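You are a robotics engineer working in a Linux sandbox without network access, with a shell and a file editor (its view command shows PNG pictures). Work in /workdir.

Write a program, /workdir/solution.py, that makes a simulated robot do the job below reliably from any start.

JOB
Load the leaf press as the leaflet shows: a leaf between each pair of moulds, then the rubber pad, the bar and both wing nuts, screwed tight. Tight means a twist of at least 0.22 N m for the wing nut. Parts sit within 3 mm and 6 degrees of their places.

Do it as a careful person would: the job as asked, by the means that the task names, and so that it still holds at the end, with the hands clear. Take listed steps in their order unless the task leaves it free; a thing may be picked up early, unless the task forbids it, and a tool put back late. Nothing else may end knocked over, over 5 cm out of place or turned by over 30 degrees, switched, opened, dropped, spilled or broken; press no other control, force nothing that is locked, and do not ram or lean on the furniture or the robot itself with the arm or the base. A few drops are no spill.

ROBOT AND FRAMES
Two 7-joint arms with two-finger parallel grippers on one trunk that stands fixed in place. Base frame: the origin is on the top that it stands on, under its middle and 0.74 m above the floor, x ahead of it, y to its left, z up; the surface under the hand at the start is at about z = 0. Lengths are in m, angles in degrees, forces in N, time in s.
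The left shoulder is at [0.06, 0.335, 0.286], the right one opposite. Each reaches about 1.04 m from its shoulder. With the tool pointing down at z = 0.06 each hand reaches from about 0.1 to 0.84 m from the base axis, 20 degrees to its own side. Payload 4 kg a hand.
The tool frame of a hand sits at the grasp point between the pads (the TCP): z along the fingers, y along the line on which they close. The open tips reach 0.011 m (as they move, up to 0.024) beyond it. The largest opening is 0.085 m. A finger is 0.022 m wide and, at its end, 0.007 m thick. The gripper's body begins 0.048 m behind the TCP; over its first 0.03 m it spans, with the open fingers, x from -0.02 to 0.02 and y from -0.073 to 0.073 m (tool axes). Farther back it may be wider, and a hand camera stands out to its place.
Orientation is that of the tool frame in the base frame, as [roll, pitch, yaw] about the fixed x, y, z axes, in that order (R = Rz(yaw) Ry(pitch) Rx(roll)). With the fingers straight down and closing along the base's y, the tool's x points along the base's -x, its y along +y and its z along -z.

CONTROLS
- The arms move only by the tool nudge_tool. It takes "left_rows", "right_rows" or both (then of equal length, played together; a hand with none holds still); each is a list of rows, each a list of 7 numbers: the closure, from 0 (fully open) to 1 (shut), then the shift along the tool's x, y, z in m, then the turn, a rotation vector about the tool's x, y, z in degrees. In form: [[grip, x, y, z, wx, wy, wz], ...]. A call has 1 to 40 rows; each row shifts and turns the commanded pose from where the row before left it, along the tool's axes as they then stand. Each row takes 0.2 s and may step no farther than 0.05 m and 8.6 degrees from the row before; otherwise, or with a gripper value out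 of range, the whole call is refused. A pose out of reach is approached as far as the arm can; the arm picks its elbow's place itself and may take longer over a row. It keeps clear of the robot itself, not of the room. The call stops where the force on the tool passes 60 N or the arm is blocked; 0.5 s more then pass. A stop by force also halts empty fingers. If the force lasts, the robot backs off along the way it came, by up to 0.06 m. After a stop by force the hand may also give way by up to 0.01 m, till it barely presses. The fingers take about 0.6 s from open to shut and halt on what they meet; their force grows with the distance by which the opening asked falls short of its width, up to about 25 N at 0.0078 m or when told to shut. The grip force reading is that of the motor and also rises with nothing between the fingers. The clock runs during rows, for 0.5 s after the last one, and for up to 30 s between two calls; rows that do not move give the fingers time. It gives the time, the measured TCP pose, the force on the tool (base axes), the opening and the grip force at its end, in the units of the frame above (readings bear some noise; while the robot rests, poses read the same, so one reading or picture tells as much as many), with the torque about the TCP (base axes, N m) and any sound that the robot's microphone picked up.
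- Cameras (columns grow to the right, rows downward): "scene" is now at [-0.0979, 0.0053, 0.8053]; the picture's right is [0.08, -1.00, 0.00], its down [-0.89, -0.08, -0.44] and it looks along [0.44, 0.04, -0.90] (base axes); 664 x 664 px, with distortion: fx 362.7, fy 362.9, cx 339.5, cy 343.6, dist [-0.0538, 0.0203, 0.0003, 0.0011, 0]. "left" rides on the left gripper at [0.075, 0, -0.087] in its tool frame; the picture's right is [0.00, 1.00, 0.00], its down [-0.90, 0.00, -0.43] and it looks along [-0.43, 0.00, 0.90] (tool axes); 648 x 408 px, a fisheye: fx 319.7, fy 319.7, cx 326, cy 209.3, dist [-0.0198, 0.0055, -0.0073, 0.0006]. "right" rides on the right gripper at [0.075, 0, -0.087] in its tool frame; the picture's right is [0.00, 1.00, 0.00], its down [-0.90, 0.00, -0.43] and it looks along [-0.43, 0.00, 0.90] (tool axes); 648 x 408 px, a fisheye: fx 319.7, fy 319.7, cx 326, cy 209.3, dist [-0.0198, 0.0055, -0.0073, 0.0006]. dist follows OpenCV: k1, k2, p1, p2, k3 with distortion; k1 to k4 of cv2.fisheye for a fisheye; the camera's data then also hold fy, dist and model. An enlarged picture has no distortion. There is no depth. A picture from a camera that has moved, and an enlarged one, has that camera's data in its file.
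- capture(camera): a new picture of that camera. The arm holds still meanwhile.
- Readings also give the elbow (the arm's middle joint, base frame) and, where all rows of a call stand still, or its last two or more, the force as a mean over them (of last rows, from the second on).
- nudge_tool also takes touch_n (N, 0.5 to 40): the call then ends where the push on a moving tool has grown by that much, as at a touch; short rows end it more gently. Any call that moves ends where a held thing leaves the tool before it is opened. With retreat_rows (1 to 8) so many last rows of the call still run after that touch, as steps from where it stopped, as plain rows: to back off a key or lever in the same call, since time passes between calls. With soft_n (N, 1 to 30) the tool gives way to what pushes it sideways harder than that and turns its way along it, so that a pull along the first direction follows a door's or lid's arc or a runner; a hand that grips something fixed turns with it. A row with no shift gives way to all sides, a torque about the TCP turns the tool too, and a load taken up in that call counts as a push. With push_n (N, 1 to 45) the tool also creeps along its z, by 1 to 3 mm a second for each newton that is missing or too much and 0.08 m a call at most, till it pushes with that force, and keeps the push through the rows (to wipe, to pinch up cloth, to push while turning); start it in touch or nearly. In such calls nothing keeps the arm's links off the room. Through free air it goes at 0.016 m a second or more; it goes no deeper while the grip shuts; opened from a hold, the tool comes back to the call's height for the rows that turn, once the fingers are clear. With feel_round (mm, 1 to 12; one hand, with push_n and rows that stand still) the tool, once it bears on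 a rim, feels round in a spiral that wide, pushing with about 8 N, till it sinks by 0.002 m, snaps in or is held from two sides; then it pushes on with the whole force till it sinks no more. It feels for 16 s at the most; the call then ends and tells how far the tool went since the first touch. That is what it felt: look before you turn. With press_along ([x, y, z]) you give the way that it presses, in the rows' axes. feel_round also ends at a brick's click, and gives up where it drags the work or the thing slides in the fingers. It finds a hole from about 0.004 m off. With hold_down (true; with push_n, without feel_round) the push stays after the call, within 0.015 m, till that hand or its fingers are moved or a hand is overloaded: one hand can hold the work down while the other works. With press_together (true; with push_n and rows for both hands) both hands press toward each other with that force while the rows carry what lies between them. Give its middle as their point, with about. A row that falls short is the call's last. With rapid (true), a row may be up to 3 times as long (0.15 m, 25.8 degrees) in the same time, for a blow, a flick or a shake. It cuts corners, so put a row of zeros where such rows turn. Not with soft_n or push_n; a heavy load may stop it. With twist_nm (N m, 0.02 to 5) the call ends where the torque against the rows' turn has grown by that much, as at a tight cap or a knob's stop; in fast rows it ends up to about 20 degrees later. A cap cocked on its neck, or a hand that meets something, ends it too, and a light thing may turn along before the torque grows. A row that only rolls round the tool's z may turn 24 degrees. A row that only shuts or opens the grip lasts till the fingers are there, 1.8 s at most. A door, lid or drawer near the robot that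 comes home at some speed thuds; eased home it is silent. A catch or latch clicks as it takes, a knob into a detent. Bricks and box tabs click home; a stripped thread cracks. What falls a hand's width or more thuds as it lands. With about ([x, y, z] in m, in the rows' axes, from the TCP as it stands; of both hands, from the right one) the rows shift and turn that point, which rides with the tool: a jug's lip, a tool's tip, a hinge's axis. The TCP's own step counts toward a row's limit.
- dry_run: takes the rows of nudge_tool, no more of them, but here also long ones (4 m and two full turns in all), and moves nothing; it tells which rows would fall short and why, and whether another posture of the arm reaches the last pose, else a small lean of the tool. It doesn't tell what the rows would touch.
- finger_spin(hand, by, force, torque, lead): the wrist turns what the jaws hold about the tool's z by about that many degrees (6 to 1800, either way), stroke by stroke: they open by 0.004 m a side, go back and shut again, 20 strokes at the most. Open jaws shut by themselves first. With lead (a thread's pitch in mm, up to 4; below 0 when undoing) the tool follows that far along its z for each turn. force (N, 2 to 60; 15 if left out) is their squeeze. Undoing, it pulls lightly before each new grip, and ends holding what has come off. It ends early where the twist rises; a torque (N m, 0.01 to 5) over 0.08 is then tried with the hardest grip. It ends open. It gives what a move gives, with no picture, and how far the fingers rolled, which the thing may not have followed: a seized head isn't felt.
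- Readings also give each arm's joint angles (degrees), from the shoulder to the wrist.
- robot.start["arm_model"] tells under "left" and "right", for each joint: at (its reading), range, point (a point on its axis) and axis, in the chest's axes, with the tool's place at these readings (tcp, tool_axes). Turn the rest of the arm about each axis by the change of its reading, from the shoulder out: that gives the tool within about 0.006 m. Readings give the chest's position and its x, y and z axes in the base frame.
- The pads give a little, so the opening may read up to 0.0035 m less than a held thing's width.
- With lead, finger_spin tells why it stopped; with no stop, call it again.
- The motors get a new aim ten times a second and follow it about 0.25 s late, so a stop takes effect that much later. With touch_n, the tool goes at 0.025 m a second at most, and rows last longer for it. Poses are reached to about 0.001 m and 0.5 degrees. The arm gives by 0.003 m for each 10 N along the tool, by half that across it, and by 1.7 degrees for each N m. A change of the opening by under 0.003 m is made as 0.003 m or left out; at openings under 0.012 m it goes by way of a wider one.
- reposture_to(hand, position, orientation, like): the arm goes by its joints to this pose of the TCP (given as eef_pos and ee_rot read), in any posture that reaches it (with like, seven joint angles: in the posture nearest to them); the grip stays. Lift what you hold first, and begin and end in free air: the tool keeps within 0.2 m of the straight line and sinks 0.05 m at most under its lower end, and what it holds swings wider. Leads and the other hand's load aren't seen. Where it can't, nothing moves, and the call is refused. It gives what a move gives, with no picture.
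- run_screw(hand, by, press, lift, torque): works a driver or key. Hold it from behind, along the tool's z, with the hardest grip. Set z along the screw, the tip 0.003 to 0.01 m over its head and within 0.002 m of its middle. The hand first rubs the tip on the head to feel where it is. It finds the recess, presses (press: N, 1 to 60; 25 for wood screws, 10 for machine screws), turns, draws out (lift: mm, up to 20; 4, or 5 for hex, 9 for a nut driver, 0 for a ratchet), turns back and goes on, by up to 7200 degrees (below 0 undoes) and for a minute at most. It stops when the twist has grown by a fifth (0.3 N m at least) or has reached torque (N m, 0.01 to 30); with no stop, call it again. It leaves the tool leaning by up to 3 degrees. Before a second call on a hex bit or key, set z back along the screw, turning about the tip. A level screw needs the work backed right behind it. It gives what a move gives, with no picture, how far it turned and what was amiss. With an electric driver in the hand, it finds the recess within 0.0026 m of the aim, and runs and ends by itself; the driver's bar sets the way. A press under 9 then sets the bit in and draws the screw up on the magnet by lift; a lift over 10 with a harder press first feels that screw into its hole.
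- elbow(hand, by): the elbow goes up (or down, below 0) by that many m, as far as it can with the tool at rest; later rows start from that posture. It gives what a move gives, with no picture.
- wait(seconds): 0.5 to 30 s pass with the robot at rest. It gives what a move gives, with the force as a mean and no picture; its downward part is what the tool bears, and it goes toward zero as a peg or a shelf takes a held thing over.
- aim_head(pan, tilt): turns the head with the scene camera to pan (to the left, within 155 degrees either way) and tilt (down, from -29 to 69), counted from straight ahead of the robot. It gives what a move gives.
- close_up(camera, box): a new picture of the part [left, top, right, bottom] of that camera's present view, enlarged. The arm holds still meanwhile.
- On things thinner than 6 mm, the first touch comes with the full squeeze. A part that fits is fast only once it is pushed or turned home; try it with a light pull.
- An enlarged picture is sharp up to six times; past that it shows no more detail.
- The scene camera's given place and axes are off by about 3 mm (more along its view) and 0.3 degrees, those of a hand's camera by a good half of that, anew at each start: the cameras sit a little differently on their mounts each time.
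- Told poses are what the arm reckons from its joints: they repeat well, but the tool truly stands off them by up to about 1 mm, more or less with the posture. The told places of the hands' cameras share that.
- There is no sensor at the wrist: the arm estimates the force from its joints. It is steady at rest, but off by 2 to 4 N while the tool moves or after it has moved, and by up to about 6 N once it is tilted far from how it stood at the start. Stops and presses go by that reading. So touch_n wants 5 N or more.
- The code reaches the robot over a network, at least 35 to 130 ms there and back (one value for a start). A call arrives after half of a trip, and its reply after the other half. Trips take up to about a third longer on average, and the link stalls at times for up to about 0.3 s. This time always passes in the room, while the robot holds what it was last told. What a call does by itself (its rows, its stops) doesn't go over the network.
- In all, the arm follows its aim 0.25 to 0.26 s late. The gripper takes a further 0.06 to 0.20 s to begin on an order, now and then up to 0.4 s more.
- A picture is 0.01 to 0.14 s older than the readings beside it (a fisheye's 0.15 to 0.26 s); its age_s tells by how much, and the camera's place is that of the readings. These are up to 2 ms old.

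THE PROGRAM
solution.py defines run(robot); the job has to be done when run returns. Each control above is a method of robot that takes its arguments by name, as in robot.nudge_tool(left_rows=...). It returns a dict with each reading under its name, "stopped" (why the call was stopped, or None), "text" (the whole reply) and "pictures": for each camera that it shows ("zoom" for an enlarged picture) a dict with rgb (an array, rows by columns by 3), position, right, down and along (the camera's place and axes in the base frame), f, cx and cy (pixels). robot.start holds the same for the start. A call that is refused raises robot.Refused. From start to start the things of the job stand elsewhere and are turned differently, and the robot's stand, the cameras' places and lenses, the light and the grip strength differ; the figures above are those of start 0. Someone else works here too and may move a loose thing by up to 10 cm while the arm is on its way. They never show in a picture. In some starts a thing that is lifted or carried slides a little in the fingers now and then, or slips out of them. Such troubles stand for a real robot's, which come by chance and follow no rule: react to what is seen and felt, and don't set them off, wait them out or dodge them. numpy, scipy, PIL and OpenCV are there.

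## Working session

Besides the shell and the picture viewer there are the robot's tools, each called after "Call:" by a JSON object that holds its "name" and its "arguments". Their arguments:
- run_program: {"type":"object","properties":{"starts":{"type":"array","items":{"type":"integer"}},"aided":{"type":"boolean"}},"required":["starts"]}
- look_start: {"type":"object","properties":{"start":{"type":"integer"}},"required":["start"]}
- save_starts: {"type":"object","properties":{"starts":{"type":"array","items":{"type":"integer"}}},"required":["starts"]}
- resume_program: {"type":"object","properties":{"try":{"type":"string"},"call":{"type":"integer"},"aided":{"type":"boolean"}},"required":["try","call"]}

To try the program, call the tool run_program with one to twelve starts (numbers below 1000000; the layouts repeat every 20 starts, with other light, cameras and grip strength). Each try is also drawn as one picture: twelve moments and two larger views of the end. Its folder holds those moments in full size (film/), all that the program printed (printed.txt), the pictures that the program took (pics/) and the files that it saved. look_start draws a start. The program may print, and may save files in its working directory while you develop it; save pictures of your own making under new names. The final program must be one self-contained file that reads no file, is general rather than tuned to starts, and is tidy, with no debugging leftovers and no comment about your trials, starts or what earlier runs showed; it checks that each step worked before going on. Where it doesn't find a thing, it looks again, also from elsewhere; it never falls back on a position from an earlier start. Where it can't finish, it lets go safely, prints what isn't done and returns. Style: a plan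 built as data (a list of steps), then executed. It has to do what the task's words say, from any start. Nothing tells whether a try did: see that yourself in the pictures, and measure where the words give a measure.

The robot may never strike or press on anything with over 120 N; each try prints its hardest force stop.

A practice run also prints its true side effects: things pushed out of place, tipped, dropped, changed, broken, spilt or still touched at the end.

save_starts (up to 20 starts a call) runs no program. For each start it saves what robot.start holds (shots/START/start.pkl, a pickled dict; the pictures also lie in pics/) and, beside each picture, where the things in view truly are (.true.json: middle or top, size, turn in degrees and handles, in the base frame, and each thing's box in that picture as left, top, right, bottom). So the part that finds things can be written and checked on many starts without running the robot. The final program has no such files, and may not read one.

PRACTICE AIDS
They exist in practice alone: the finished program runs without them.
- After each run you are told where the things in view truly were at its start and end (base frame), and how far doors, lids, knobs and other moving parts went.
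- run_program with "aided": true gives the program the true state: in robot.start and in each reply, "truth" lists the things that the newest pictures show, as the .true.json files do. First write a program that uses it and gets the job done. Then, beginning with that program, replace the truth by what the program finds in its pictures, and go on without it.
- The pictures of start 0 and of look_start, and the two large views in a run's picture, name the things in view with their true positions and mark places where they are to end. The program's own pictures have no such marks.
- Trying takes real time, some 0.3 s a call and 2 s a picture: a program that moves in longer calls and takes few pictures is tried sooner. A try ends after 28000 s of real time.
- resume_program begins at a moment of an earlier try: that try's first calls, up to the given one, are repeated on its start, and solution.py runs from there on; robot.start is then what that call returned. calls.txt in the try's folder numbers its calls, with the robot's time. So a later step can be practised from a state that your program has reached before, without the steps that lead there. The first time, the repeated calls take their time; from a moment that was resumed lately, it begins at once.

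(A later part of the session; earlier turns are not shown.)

```bash
cd /workdir && cat dev/src/f_planner.py dev/src/g_bench.py
```

```text
# ---------------------------------------------------------------- choosing grips and routes

class Obstacles:
    """Solids, each with the frame it stands in, to measure clearances against."""

    def __init__(self, solids):
        normals = [solid.normals @ frame[:3, :3].T for frame, solid in solids]
        self.offsets = np.hstack([solid.offsets + turned @ frame[:3, 3]
                                  for (frame, solid), turned in zip(solids, normals)])
        self.first = np.cumsum([0] + [len(turned) for turned in normals[:-1]])
        self.normals = np.vstack(normals)

    def gaps(self, tools, balls):
        """The least gap to each solid of balls that ride on a tool through these frames."""
        least = np.inf
        for tool in tools:
            depth = self.normals @ moved(tool, balls[:, :3]).T - self.offsets[:, None]
            least = np.minimum(least, (np.maximum.reduceat(depth, self.first) - balls[:, 3]).min(1))
        return least


def part_balls(kind, frame):
    """Points over the underside and the top of a part."""
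    along = np.linspace(-0.5, 0.5, int(kind.length / 0.008) + 2) * kind.length
    points = list(itertools.product(along, np.linspace(-0.5, 0.5, 5) * kind.width, (0, kind.height)))
    return np.c_[moved(frame, points), np.zeros(len(points))]


@dataclass(eq=False)
class Grip:
    """Where the tool stands in a part's axes, how wide it holds, and how awkward that is."""
    tool: np.ndarray
    width: float
    slack: float
    cost: float
    leeway: float = 5 * MM

    @property
    def opening(self):
        return min(self.width + self.slack, WIDEST)

    @property
    def release(self):
        return min(self.width + self.leeway, WIDEST)


def grips_across(turn, width, tip, leans, offsets=(0,), cost=0.0, slacks=(12, 5), leeway=5):
    """Grips on a level part with the finger tips `tip` over its underside (all in mm)."""
    grips = []
    for flip, lean, offset, slack in itertools.product((0, 180), leans, offsets, slacks):
        corner = 9 * abs(np.sin(np.radians(lean)))
        tips = pose(z=(tip + corner) * MM, yaw=turn + flip) @ pose(x=offset * MM) @ DOWN @ pose(pitch=lean)
        grips.append(Grip(tips @ pose(z=-tip_reach(width * MM)), width * MM, slack * MM,
                          cost + (lean / 20) ** 2 + abs(offset) / 10 + 0.5 * (slack < 8), leeway * MM))
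    return grips


LEANS = (0, 12, -12, 24, -24, 34, -34)
AWKWARD = 12
HUB_WIDTH, HUB_TURN = 17.7 * MM, -22.5
GRIPS = {
    LOWER: grips_across(90, 80, 5.5, LEANS, slacks=[5]) + grips_across(0, 44, 5.5, LEANS, (0, 14, -14), 0.3),
    UPPER: grips_across(90, 80, 3, LEANS, slacks=[5]) + grips_across(0, 44, 3, LEANS, (0, 14, -14), 0.3),
    LEAF: grips_across(0, 27, -3.5, (0, 12, -12), leeway=1.6),
    PAD: grips_across(0, 40, 1.5, LEANS),
    BAR: grips_across(0, 40, 2.5, LEANS),
    NUT: grips_across(HUB_TURN, HUB_WIDTH / MM, 1.5, (0, 12, -12, 24, -24), slacks=[14]),
}


def beyond_wings(nut, distance):
    """A frame on the table under a fallen nut's axis, this far from its foot, with x toward the foot."""
    heading = np.degrees(np.arctan2(-nut.frame[1, 2], -nut.frame[0, 2]))
    return pose(*moved(nut.frame, [0, 0, distance])[:2], nut.floor, heading)


def slanted(lean, width, clearance):
    """A tool that leans over the origin, with the lowest corner of its finger tips just over it."""
    tips = DOWN @ pose(pitch=-lean) @ pose(x=-np.clip(lean / 3, -11, 11) * MM)
    lowest = moved(tips, np.array([[11, 0, 0], [-11, 0, 0]]) * MM)[:, 2].min()
    return raised(tips, clearance - lowest) @ pose(z=-tip_reach(width))


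def wing_grips(nut):
    """Grips on the wing tips of a fallen nut."""
    spot = inverse(nut.frame) @ beyond_wings(nut, 19 * MM)
    return [Grip(spot @ slanted(lean, NUT.length, 0.4 * MM) @ pose(yaw=flip), NUT.length - MM, 14 * MM,
                 abs(lean - 40) / 30)
            for lean in (-25, -12, 0, 12, 25, 35, 45, 55) for flip in (0, 180)]


def tumbled_grips(kind):
    """Grips on a mould from all round, which serve to turn it over."""
    faces = np.eye(4), pose(z=kind.height, roll=180)
    ways = [(pose(yaw=90), kind.length, 5 * MM, 0.0)] + [
        (pose(x=x), kind.width, 9 * MM, 0.5 + 30 * abs(x)) for x in (0, 0.014, -0.014, 0.026, -0.026)]
    return [Grip(face @ way @ slanted(lean, width, 2.5 * MM) @ pose(yaw=flip), width, slack, cost + (lean / 40) ** 2)
            for face in faces for way, width, slack, cost in ways for lean in range(-60, 61, 15) for flip in (0, 180)]


def grips_on(part):
    if part.kind is NUT:
        return wing_grips(part) if part.fallen else GRIPS[NUT]
    return tumbled_grips(part.kind) if part.astray else GRIPS[part.kind]


@dataclass(eq=False)
class Transfer:
    """A way to take a part and to put it down."""
    arm: Arm
    part: Part
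    grip: Grip
    place: np.ndarray
    cost: float

    @property
    def pick(self):
        return self.part.frame @ self.grip.tool


def strain(arm, tool, obstacles, opening):
    """The cost of lowering a hand to a pose: high near joint limits and obstacles."""
    margin = min(arm.reach.margin(tool), arm.reach.margin(raised(tool, 0.07)))
    if margin < 4 or tool[2, 2] > -0.5:
        return np.inf
    gaps = obstacles.gaps([raised(tool, height) for height in (0, 0.02, 0.045)], hand_balls(opening)) / MM
    if gaps.min() < 0.3:
        return np.inf
    return (max(0, 40 - margin) / 20) ** 2 + np.sum(np.maximum(0, 7 - gaps) ** 2) / 25


def crossing(arm, point):
    """The cost of reaching over to the other arm's side."""
    return (max(0.0, -arm.outward * point[1]) / 0.04) ** 2


def best_transfer(arms, part, places, obstacles):
    """The cheapest way to bring a part to one of the places (frame, cost), or None."""
    best = None
    for grip, arm in itertools.product(sorted(grips_on(part), key=lambda g: g.cost), arms):
        if best and grip.cost >= best.cost:
            break
        taking = grip.cost + crossing(arm, part.middle) + strain(arm, part.frame @ grip.tool, obstacles, grip.opening)
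        for place, extra in places:
            if taking + extra < (best.cost if best else np.inf):
                cost = taking + extra + strain(arm, place @ grip.tool, obstacles, grip.release)
                if cost < (best.cost if best else np.inf):
                    best = Transfer(arm, part, grip, place, cost)
    return best


def route(reach, start, goal, obstacles, balls):
    """Frames that lead up, across and down to a goal, as low as is safe, pausing at the corners."""
    best = (-np.inf, None)
    for rise, tuck in itertools.product((0, 0.02, 0.04, 0.06, 0.09, 0.12, 0.16), (0, 0.05, 0.11)):
        top = min(max(start[2, 3], goal[2, 3]), 0.2) + rise
        a, b = (reach.stance(raised(end, max(0, top - end[2, 3]))) for end in (start, goal))
        shares = np.linspace(0, 1, 3 * int(np.max(np.abs(b - a) / [3.5, 0.03, 0.03, 7, 7, 7.5])) + 4)
        stances = a + shares[:, None] * (b - a)
        stances[:, 1] -= np.clip(stances[:, 1] - 0.28, 0, tuck) * np.sin(np.pi * shares)
        path = [reach.tool(stance) for stance in stances]
        gap = obstacles.gaps(path, balls).min()
        if gap > best[0] + MM:
            best = (gap, [path[0], *path[::3], path[-1], goal])
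        if gap > 0.02:
            break
    return best[1]
# ---------------------------------------------------------------- knowing the bench

NEAREST = 0.14  # closer to the robot than this, the cameras see mostly the robot itself


class Bench:
    """The robot at its bench: what lies where, and how to move and look round it."""

    def __init__(self, robot):
        self.link = Link(robot)
        self.arms = [Arm(self.link, side) for side in ("left", "right")]
        self.press = self.leaflet = self.hold = self.lost = None
        self.loose, self.placed, self.misses = [], [], []

    def parts(self, kind):
        return [part for part in self.loose if part.kind is kind]

    def missing(self, kind):
        return kind.count - sum(part.kind is kind for part in self.placed)

    def record(self, kind, frame):
        self.placed.append(Part(kind, frame))
        return self.placed[-1]

    def placed_at(self, kind, frame):
        return min((part for part in self.placed if part.kind is kind),
                   key=lambda part: gap_between(part.frame, frame))

    def things(self, but=None):
        """All solids that stand on the table."""
        fixed = [(self.press, solid) for solid in PRESS_SOLIDS + ROOM_SOLIDS] + [(self.leaflet, LEAFLET_SOLID)]
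        return fixed + [solid for part in self.loose + self.placed if part is not but for solid in part.solids]

    def obstacles(self, but=None):
        return Obstacles(self.things(but) + [(np.eye(4), solid) for solid in (TABLE_TOP, *ROBOT_SOLIDS)])

    def has_room_for(self, part, others=()):
        """Whether a part could lie there and not be inside the press, its load or these others."""
        solids = [(self.press, solid) for solid in PRESS_SOLIDS]
        solids += [solid for other in (*self.placed, *others) for solid in other.solids]
        core = np.array([[1, 0, 1.6], [-1, 0, 1.6], [0, 1, 1.6], [0, -1, 1.6]]) * part.kind.size / 4 * MM
        return Obstacles(solids).gaps([part.frame], np.c_[core, np.zeros(4)]).min() > -1.5 * MM

    def free_spots(self, part, count=2):
        """Clear places on the table, handy for the arms and near a part."""
        others, balls = Obstacles(self.things(but=part)), np.array([[0, 0, 0.003, part.kind.length / 2]])
        spots = [pose(x, side * y) for x in np.arange(0.3, 0.52, 0.03) for y in np.arange(0.18, 0.48, 0.03)
                 for side in (1, -1)]
        spots.sort(key=lambda spot: gap_between(spot, part.frame) + 2 * abs(spot[0, 3] - 0.38)
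                   + 5 * max(0.0, 0.06 - others.gaps([spot], balls).min()))
        return spots[:count]

    def other(self, arm):
        return self.arms[arm is self.arms[0]]

    # Moving

    def travel(self, arm, goal, alone=True):
        """Take a hand, with what it holds, to a pose in free air."""
        if alone:
            self.park(self.other(arm))
        if not self.follow_route(arm, goal) or arm.contorted:
            note("  unwinding", arm.reading("joint angles"))
            arm.unwind()
            if not self.follow_route(arm, goal):
                raise Trouble(f"the {arm.side} hand fell short")

    def follow_route(self, arm, goal):
        """Tells whether the hand got to its goal."""
        balls = hand_balls(round(max(arm.opening, WIDEST * (1 - arm.closure)), 3))
        if self.hold and self.hold.arm is arm:
            balls = np.vstack([balls, part_balls(self.hold.kind, self.hold.frame)])
        if arm.move(*route(arm.reach, arm.tool, goal, self.obstacles(), balls)):
            note("  stopped:", self.link.readings["stopped"])
            raise Trouble(f"the {arm.side} hand was stopped on its way")
        arm.settle()
        return np.linalg.norm(arm.tool[:3, 3] - goal[:3, 3]) < 0.01

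    def park(self, arm):
        if np.linalg.norm(arm.tool[:3, 3] - arm.parking[:3, 3]) > 0.02:
            self.travel(arm, arm.parking, alone=False)
            if abs(arm.reading("joint angles")[2]) > 10:
                arm.reposture(arm.parking)
        if arm.closure:
            arm.set_opening(WIDEST)
            arm.settle()

    # Looking

    def look_at(self, point, distance, radius=None, unlike=None):
        """A view of a point from the hand that gets there most easily, if asked from another side."""
        obstacles = self.obstacles()
        options = [(arm, arm.viewpoint(point, distance, yaw, lean))
                   for arm in self.arms for lean in (10, -10) for yaw in range(0, 360, 30)]
        costs = [crossing(arm, point) + strain(arm, tool, obstacles, WIDEST) for arm, tool in options]
        if unlike:
            costs += 100 * np.array([gap_between(tool @ arm.mount, unlike.frame) < 0.6 * distance
                                     for arm, tool in options])
        if min(costs) == np.inf:
            raise Trouble("no hand can get there to look")
        arm, tool = options[np.argmin(costs)]
        arm.closure = 0.0
        self.travel(arm, tool)
        return arm.look(point, radius) if radius else arm.look()

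    def get_ready(self):
        """Calibrate the hands' cameras, measure the press and find the parts."""
        for arm in self.arms:
            arm.reposture(arm.parking)
            if not arm.calibrate():
                arm.reposture(arm.parking @ pose(yaw=40))
                if not arm.calibrate():
                    raise Trouble(f"the {arm.side} camera does not make out the fingers")
        for pan, tilt in ((0, 62), (25, 55), (-25, 55)):
            self.link.call("aim_head", pan=pan, tilt=tilt)
            scene = View(self.link.picture("scene"))
            self.press = find_press(scene)
            self.leaflet = None if self.press is None else find_leaflet(scene, self.press)
            if self.leaflet is not None:
                break
        else:
            raise Trouble("the press and its leaflet are not to be seen")
        arm, views = self.arms[0], []
        for y in (0.095, -0.095):
            point = moved(self.press, [0, y, PLATE_TOP])
            self.travel(arm, arm.viewpoint(point, 0.21, 180 - 40 * np.sign(y)))
            views.append(arm.look(point, 0.085))
        for reach in (12 * MM, 6 * MM):
            self.press, _ = fit(PRESS_SHAPE, self.press, views, FLAT, reach, stiffness=0.001)
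        self.press, support = best_fit(PRESS_SHAPE, around(self.press, 1.5 * MM, 4 * MM), views, FLAT)
        note("  press", fmt(self.press), "%.2f" % support)
        if support < 0.5:
            raise Trouble("the press could not be measured")
        self.survey()

    def survey(self):
        """Find all loose parts anew, with the arms out of the way."""
        for arm in self.arms:
            self.park(arm)
        scene = View(self.link.picture("scene"))
        leaflet = find_leaflet(scene, self.press)
        self.leaflet = self.leaflet if leaflet is None else leaflet
        screen = scene.hidden_by = [(self.leaflet, LEAFLET_SOLID)]

        def enlarge(point, radius):
            box = box_round(scene.picture, scene.project(point), radius / np.linalg.norm(point - scene.eye))
            return View(self.link.picture("scene", box), hidden_by=screen)

        sides = [(arm, self.press @ pose(y=arm.outward * 0.28)) for arm in self.arms]
        zooms = [(enlarge(zone[:3, 3], 0.35), zone) for _, zone in sides]
        looks = [(arm.look(hidden_by=screen), zone) for arm, zone in sides]
        self.loose = []
        for kind in (LOWER, UPPER, LEAF, RACK, PAD, BAR):
            self.gather(kind, [(scene, self.press)] if kind in (PAD, BAR) else zooms + looks)
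        self.gather_nuts(zooms, enlarge)
        for kind in (LOWER, UPPER, LEAF, RACK, PAD, BAR, NUT): note("  " + kind.name, *[fmt(p.frame) for p in self.parts(kind)]) if self.missing(kind) else 0  #dbg

    def keep(self, kind, hits):
        """Add the likeliest of these (score, frame) to the loose parts, as far as any are missing."""
        known = [part for part in self.placed + self.loose if part.kind is kind]
        hits = [(score - 0.15 * sum(miss.kind is kind and gap_between(miss.frame, frame) < 0.02
                                    for miss in self.misses), frame)
                for score, frame in hits if self.has_room_for(Part(kind, frame))
                and all(gap_between(part.frame, frame) > 0.03 for part in known)]
        self.loose += [Part(kind, frame) for score, frame in distinct(kind, hits)[:kind.count - len(known)]
                       if score > 0.4]

    def gather(self, kind, sightings):
        if self.missing(kind):
            self.keep(kind, [hit for view, zone in sightings for hit in find_parts(kind, view, zone, (0.3, 0.34))])

    def gather_nuts(self, sightings, enlarge):
        known = self.things() + [(arm.tool, solid) for arm in self.arms for solid in hand_solids(arm.opening)]
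        found = [(score, place) for view, zone in sightings for score, place in specks(view, zone, (0.3, 0.34), known)
                 if place[0] > NEAREST]
        for _, place in sorted(found, key=lambda speck: -speck[0])[:8]:
            if len(self.parts(NUT)) < self.missing(NUT):
                frame, support = find_nut(enlarge(place, 0.06), place)
                note("  speck", place / MM, fmt(frame), "%.2f" % support)
                self.keep(NUT, [(support, frame)] if support > 0.62 else [])

    def hunt(self, lost):
        """Look from two sides where a mould or a nut was lost, and farther out until none is missing."""
        kind = lost.kind
        for spot in around(pose(*lost.middle[:2], 0.02), 0.11):
            with suppress(Trouble):
                first = self.look_at(spot[:3, 3], 0.24, 0.12)
                views = first, self.look_at(spot[:3, 3], 0.24, 0.12, unlike=first)
                others = [part for part in self.loose if part.kind is not kind]
                hits = [(support, frame) for support, frame in find_strays(kind, views, spot[:3, 3])
                        if Part(kind, frame).floor > -4 * MM and self.has_room_for(Part(kind, frame), others)]
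                found = [as_found(kind, frame) for _, frame in distinct(kind, hits)]
                for s, f in distinct(kind, hits): note("  hunted", fmt(f), "floor %.1f" % (Part(kind, f).floor / MM), "%.2f" % s)  #dbg
                self.loose = found + [part for part in self.loose if part.kind is not kind
                                      or all(gap_between(part.frame, new.frame) > kind.width * 0.7 for new in found)]
            if len(self.parts(kind)) >= self.missing(kind):
                break

    def search(self, kind):
        """The loose parts of a kind; if none is known, the hands look round the table for one."""
        lookouts = [pose(x, side * y) for y in (0.2, 0.42, 0.0) for x in (0.22, 0.44) for side in (1, -1)][:-1]
        for zone in lookouts:
            if self.parts(kind):
                break
            with suppress(Trouble):
                view = self.look_at(zone[:3, 3], 0.34)
                view.hidden_by.append((self.leaflet, LEAFLET_SOLID))
                if kind is NUT:
                    self.gather_nuts([(view, zone)], lambda point, radius: self.look_at(point, 0.2, radius))
                else:
                    self.gather(kind, [(view, zone)])
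        if not self.parts(kind):
            raise Trouble(f"no {kind.name} is to be found")
        return self.parts(kind)
```

```bash
cd /workdir && cat dev/src/h_handling.py
```

```text
# ---------------------------------------------------------------- taking and putting down

@dataclass(eq=False)
class Hold:
    """A part in a hand. Its frame is in the tool's axes; `origin` is where it was taken from."""
    arm: Arm
    kind: Kind
    frame: np.ndarray
    grip: Grip
    origin: np.ndarray

    @property
    def part(self):
        return Part(self.kind, self.arm.tool @ self.frame)

    @property
    def firm(self):
        return self.arm.opening > 0.55 * self.grip.width and self.arm.reading("grip_force") > 8

    def tool_for(self, place):
        return place @ inverse(self.frame)

    def check(self):
        if not self.firm or abs(self.arm.opening - self.grip.width) > 4.5 * MM:
            note("  opening", self.arm.opening, self.arm.reading("grip_force"))
            raise Trouble(f"the {self.kind.name} is not held as it should be")

    def slides(self):
        """Where the part may have slid to in the fingers, the likeliest first."""
        pivot = self.arm.tool @ pose(z=tip_reach(self.grip.width) - 5 * MM)
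        steps = np.array([0, 3, -3, 6, -6, 10, -10]) * MM
        slides = sorted(itertools.product(steps, repeat=3), key=np.linalg.norm)[:98]
        return [pivot @ pose(x=x, z=z, pitch=np.degrees(2 * dip / self.kind.length)) @ inverse(pivot) @ self.part.frame
                for x, z, dip in slides]

    def measure(self, *views):
        """See how the part sits in the fingers now."""
        self.check()
        swivel = np.vstack([LEVEL, [0, 0, 0, *self.arm.tool[:3, 1]]])
        frame, support = best_fit(self.kind.shape, self.slides(), views, swivel, 2.5 * MM)
        level, level_support = fit(self.kind.shape, self.part.frame, views, LEVEL, 2.5 * MM)
        note("  in hand", fmt(inverse(self.part.frame) @ frame), turn_between(self.part.frame, frame), "%.2f" % support, fmt(inverse(self.part.frame) @ level), "%.2f" % level_support)
        if support < 0.5:
            raise Trouble(f"the {self.kind.name} cannot be made out in the fingers")
        self.frame = inverse(self.arm.tool) @ (level if level_support > support - 0.03 else frame)


def choose(bench, parts, places):
    """The cheapest way to bring one of the parts to one of the places, or None."""
    transfers = [best_transfer(bench.arms, part, places, bench.obstacles(but=part)) for part in parts]
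    return min(filter(None, transfers), key=lambda transfer: transfer.cost, default=None)


SPREADS = (3 * MM, 7 * MM, 13 * MM)


def sight(bench, part, view, spreads):
    """Correct a loose part's frame by a view from close by."""
    starts = around(part.frame, *spreads)
    if spreads:
        starts[:0] = [fit(part.shape, part.frame, [view], FLAT, reach * MM, 0.002)[0] for reach in (10, 20)]
    frame, support = best_fit(part.shape, starts, [view], FLAT, 3 * MM)
    note("  sighted", fmt(inverse(part.frame) @ frame), "%.2f" % support)
    if support < 0.6:
        bench.misses.append(part)
        raise Trouble(f"the {part.kind.name} is no longer where it was")
    part.frame = frame


def inspect(bench, part):
    """Look at a loose part from close by, to see how it lies."""
    view = bench.look_at(part.middle, 0.15 + part.kind.length / 2, 0.03 + part.kind.length / 2)
    if part.kind is NUT:
        part.frame = find_nut(view, part.middle, part.floor if part.astray else 0.0)[0]
    sight(bench, part, view, () if part.kind is NUT else SPREADS)
    return part


def take(bench, transfer):
    """Pick a part up, looking on the way that it is still there."""
    arm, part, grip = transfer.arm, transfer.part, transfer.grip
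    note(" ", arm.side, "grip %.0f lean %.0f cost %.1f" % (grip.width / MM, tilt_of(transfer.pick @ DOWN), transfer.cost), fmt(part.frame))
    small = part.kind.length < 0.1

    def look():
        return arm.look(part.middle, part.kind.length / 2 + 0.03) if small else arm.look()

    arm.closure = 1 - grip.opening / WIDEST
    bench.travel(arm, raised(transfer.pick, 0.06 if small else 0.12))
    sight(bench, part, look(), SPREADS)
    across = transfer.pick[:3, 1]
    arm.steer(pose(*0.025 * unit([0, 0, 1] - across[2] * across)) @ transfer.pick)
    arm.move(transfer.pick, pace=0.004, touch_n=8)
    if arm.tool[2, 3] - transfer.pick[2, 3] > 2.5 * MM:
        raise Trouble(f"the fingers met something on the way to the {part.kind.name}")
    arm.settle()
    sight(bench, part, look(), ())
    if gap_between(arm.tool, transfer.pick) > 3 * MM:
        raise Trouble(f"the {part.kind.name} has been moved")
    arm.set_opening(grip.width - 0.012)
    hold = bench.hold = Hold(arm, part.kind, inverse(arm.tool) @ part.frame, grip, part.frame)
    hold.frame[1, 3] = inverse(grip.tool)[1, 3]
    bench.loose.remove(part)
    hold.check()
    arm.rise(0.035)
    hold.check()
    return hold


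def let_go(bench):
    hold, bench.hold = bench.hold, None
    hold.arm.set_opening(hold.arm.opening + hold.grip.leeway)
    hold.arm.rise(0.06)


def put_down(bench, place):
    """Set the held part on the table, by touch."""
    hold = bench.hold
    goal = hold.tool_for(place)
    bench.travel(hold.arm, raised(goal, 0.035))
    hold.arm.steer(raised(goal, 0.02))
    hold.arm.move(raised(goal, 0 if hold.kind is LEAF else -3 * MM), pace=2 * MM, touch_n=7)
    note("  put down", (hold.arm.tool - goal)[:3, 3] / MM)
    part = Part(hold.kind, place)
    let_go(bench)
    bench.loose.append(part)
    return part


def touch_down(bench, part, spots, opening, depth):
    """Set the finger tips down on a part at the first of the spots; they are to reach the others, too."""
    obstacles = bench.obstacles(but=part)
    touches = [pose(yaw=yaw) @ DOWN @ pose(z=-tip_reach(opening)) for yaw in range(0, 360, 180 if opening else 90)]
    arm, touch, cost = min(
        ((arm, touch, crossing(arm, part.middle)
          + sum(strain(arm, raised(spot @ touch, 4 * MM), obstacles, opening) for spot in spots))
         for arm in bench.arms for touch in touches), key=lambda option: option[2])
    if cost == np.inf:
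        raise Trouble(f"no finger can get at the {part.kind.name}")
    arm.closure = 1 - opening / WIDEST
    bench.travel(arm, raised(spots[0] @ touch, 0.04))
    arm.steer(raised(spots[0] @ touch, 7 * MM))
    arm.move(raised(spots[0] @ touch, -depth), pace=MM, touch_n=6)
    return arm


def drag(bench, leaf, goal):
    """Slide a leaf along under the shut finger tips, aiming past the goal as the arm lags under friction."""
    arm = touch_down(bench, leaf, [raised(end, LEAF.height) for end in (leaf.frame, goal)], 0.0, 4 * MM)
    end = pose(*1.8 * MM * unit((goal - leaf.frame)[:2, 3])) @ goal @ inverse(leaf.frame) @ arm.tool
    arm.press_down(5, arm.still(3) + arm.rows_through([end], 1.5 * MM) + arm.still(2))
    for height in (0.005, 0.055):
        arm.rise(height)
    arm.set_opening(0.04)
    arm.settle()
    return arm


def tip_onto_wings(bench, nut):
    """Press both wings of a rocked nut down, as a grip on uneven wings would roll it over."""
    spot = beyond_wings(nut, 28 * MM)
    arm = touch_down(bench, nut, [raised(spot, 14 * MM)], 25 * MM, 8.5 * MM)
    note("  tipped", fmt(arm.tool), arm.reading("ft_force"))
    arm.rise(0.04)
    return inspect(bench, nut)


def turned_every_way(spots, attitude, cost=0.0):
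    return [(spot @ pose(yaw=yaw) @ attitude, cost) for spot in spots for yaw in range(0, 360, 30)]


def either_way(frame):
    return [(frame @ pose(yaw=flip), 0.0) for flip in (0, 180)]


def handier(bench, part, places):
    """A transfer that lays a part down where it can be taken to one of the places with ease."""
    obstacles = bench.obstacles(but=part)
    attitude = pose(yaw=-yaw_of(part.frame)) @ pose(*-part.frame[:2, 3]) @ part.frame
    onward = [best_transfer(bench.arms, Part(part.kind, spot), places, obstacles)
              for spot, _ in turned_every_way(bench.free_spots(part, 1), attitude)]
    return choose(bench, [part], [(leg.part.frame, leg.cost) for leg in onward if leg and leg.cost < AWKWARD])


def fetch(bench, parts, places):
    """Pick up one of the parts; returns the hold and that of the places which suits the grip.

    If no grip serves well at both ends, a part is first laid down again more handily.
    """
    transfer = choose(bench, parts, places)
    if not transfer or transfer.cost > AWKWARD:
        shift = next(filter(None, (handier(bench, part, places) for part in parts)), None)
        if shift and (not transfer or shift.cost < transfer.cost):
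            take(bench, shift)
            transfer = choose(bench, [inspect(bench, put_down(bench, shift.place))], places)
    if not transfer:
        raise Trouble(f"no {parts[0].kind.name} lies where it can be gripped")
    return take(bench, transfer), transfer.place


def present(bench, place, height):
    """Bring the held part over a place and measure it there; returns the view."""
    hold = bench.hold
    bench.travel(hold.arm, raised(hold.tool_for(place), height))
    view = hold.arm.look(raised(place, 0.6 * height)[:3, 3], hold.kind.length / 2 + 0.04)
    hold.measure(view)
    view.hidden_by += hold.part.solids
    return view


def lower(arm, goal, force=10):
    """Go down to a pose by touch, feeling for the way in if need be; tells whether it is reached."""
    arm.move(raised(goal, -3 * MM), pace=1.5 * MM, touch_n=force - 1)
    note("  lowered", bool(arm.link.readings["stopped"]), (arm.tool - goal)[:3, 3] / MM, arm.reading("ft_force"))
    if arm.tool[2, 3] - goal[2, 3] > 1.6 * MM:
        arm.press_down(force, arm.still(2), feel_round=4)
        note("  felt", arm.link.readings["stopped"], (arm.tool - goal)[:3, 3] / MM, arm.reading("ft_force"))
    return arm.tool[2, 3] - goal[2, 3] <= 2.2 * MM


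def clear_hands(bench):
    """Put back anything that is still held, and park both hands."""
    if bench.hold and not bench.hold.firm:
        bench.lost, bench.hold = bench.hold.part, None
    hold = bench.hold
    for arm in bench.arms:
        if not (hold and hold.arm is arm):
            arm.set_opening(min(arm.opening + 4 * MM, WIDEST))
        arm.rise(max(0.16 - arm.tool[2, 3], 0.0))
    if hold:
        put_down(bench, hold.origin)
    if bench.leaflet is not None:
        for arm in bench.arms:
            bench.park(arm)


def retrieve(bench):
    """Find the part that was lost. A mould that lies astray is laid on the table, face up."""
    kind = bench.lost.kind
    if abs(moved(inverse(bench.press), bench.lost.middle)[1]) < 0.19:
        for part in bench.placed:
            part.unchecked = True
    for _ in range(4):
        bench.hunt(bench.lost)
        strays = [part for part in bench.parts(kind) if part.astray]
        if kind is NUT or not strays:
            return
        spots = bench.free_spots(strays[0])
        places = [place for roll in (0, 90, 165 if kind is LOWER else 180)
                  for place in turned_every_way(spots, kind.resting(roll), roll / 10)]
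        transfer = choose(bench, strays[:1], places)
        if not transfer:
            raise Trouble(f"the stray {kind.name} lies where it cannot be gripped")
        take(bench, transfer)
        bench.lost = put_down(bench, transfer.place)
    raise Trouble(f"the {kind.name} does not stay face up")


def recover(bench):
    """After trouble: free the hands, take stock anew and fetch back what was lost."""
    clear_hands(bench)
    if bench.leaflet is not None:
        bench.survey()
        if bench.lost and bench.lost.kind in (LOWER, UPPER, NUT):
            retrieve(bench)
    bench.lost = None
```

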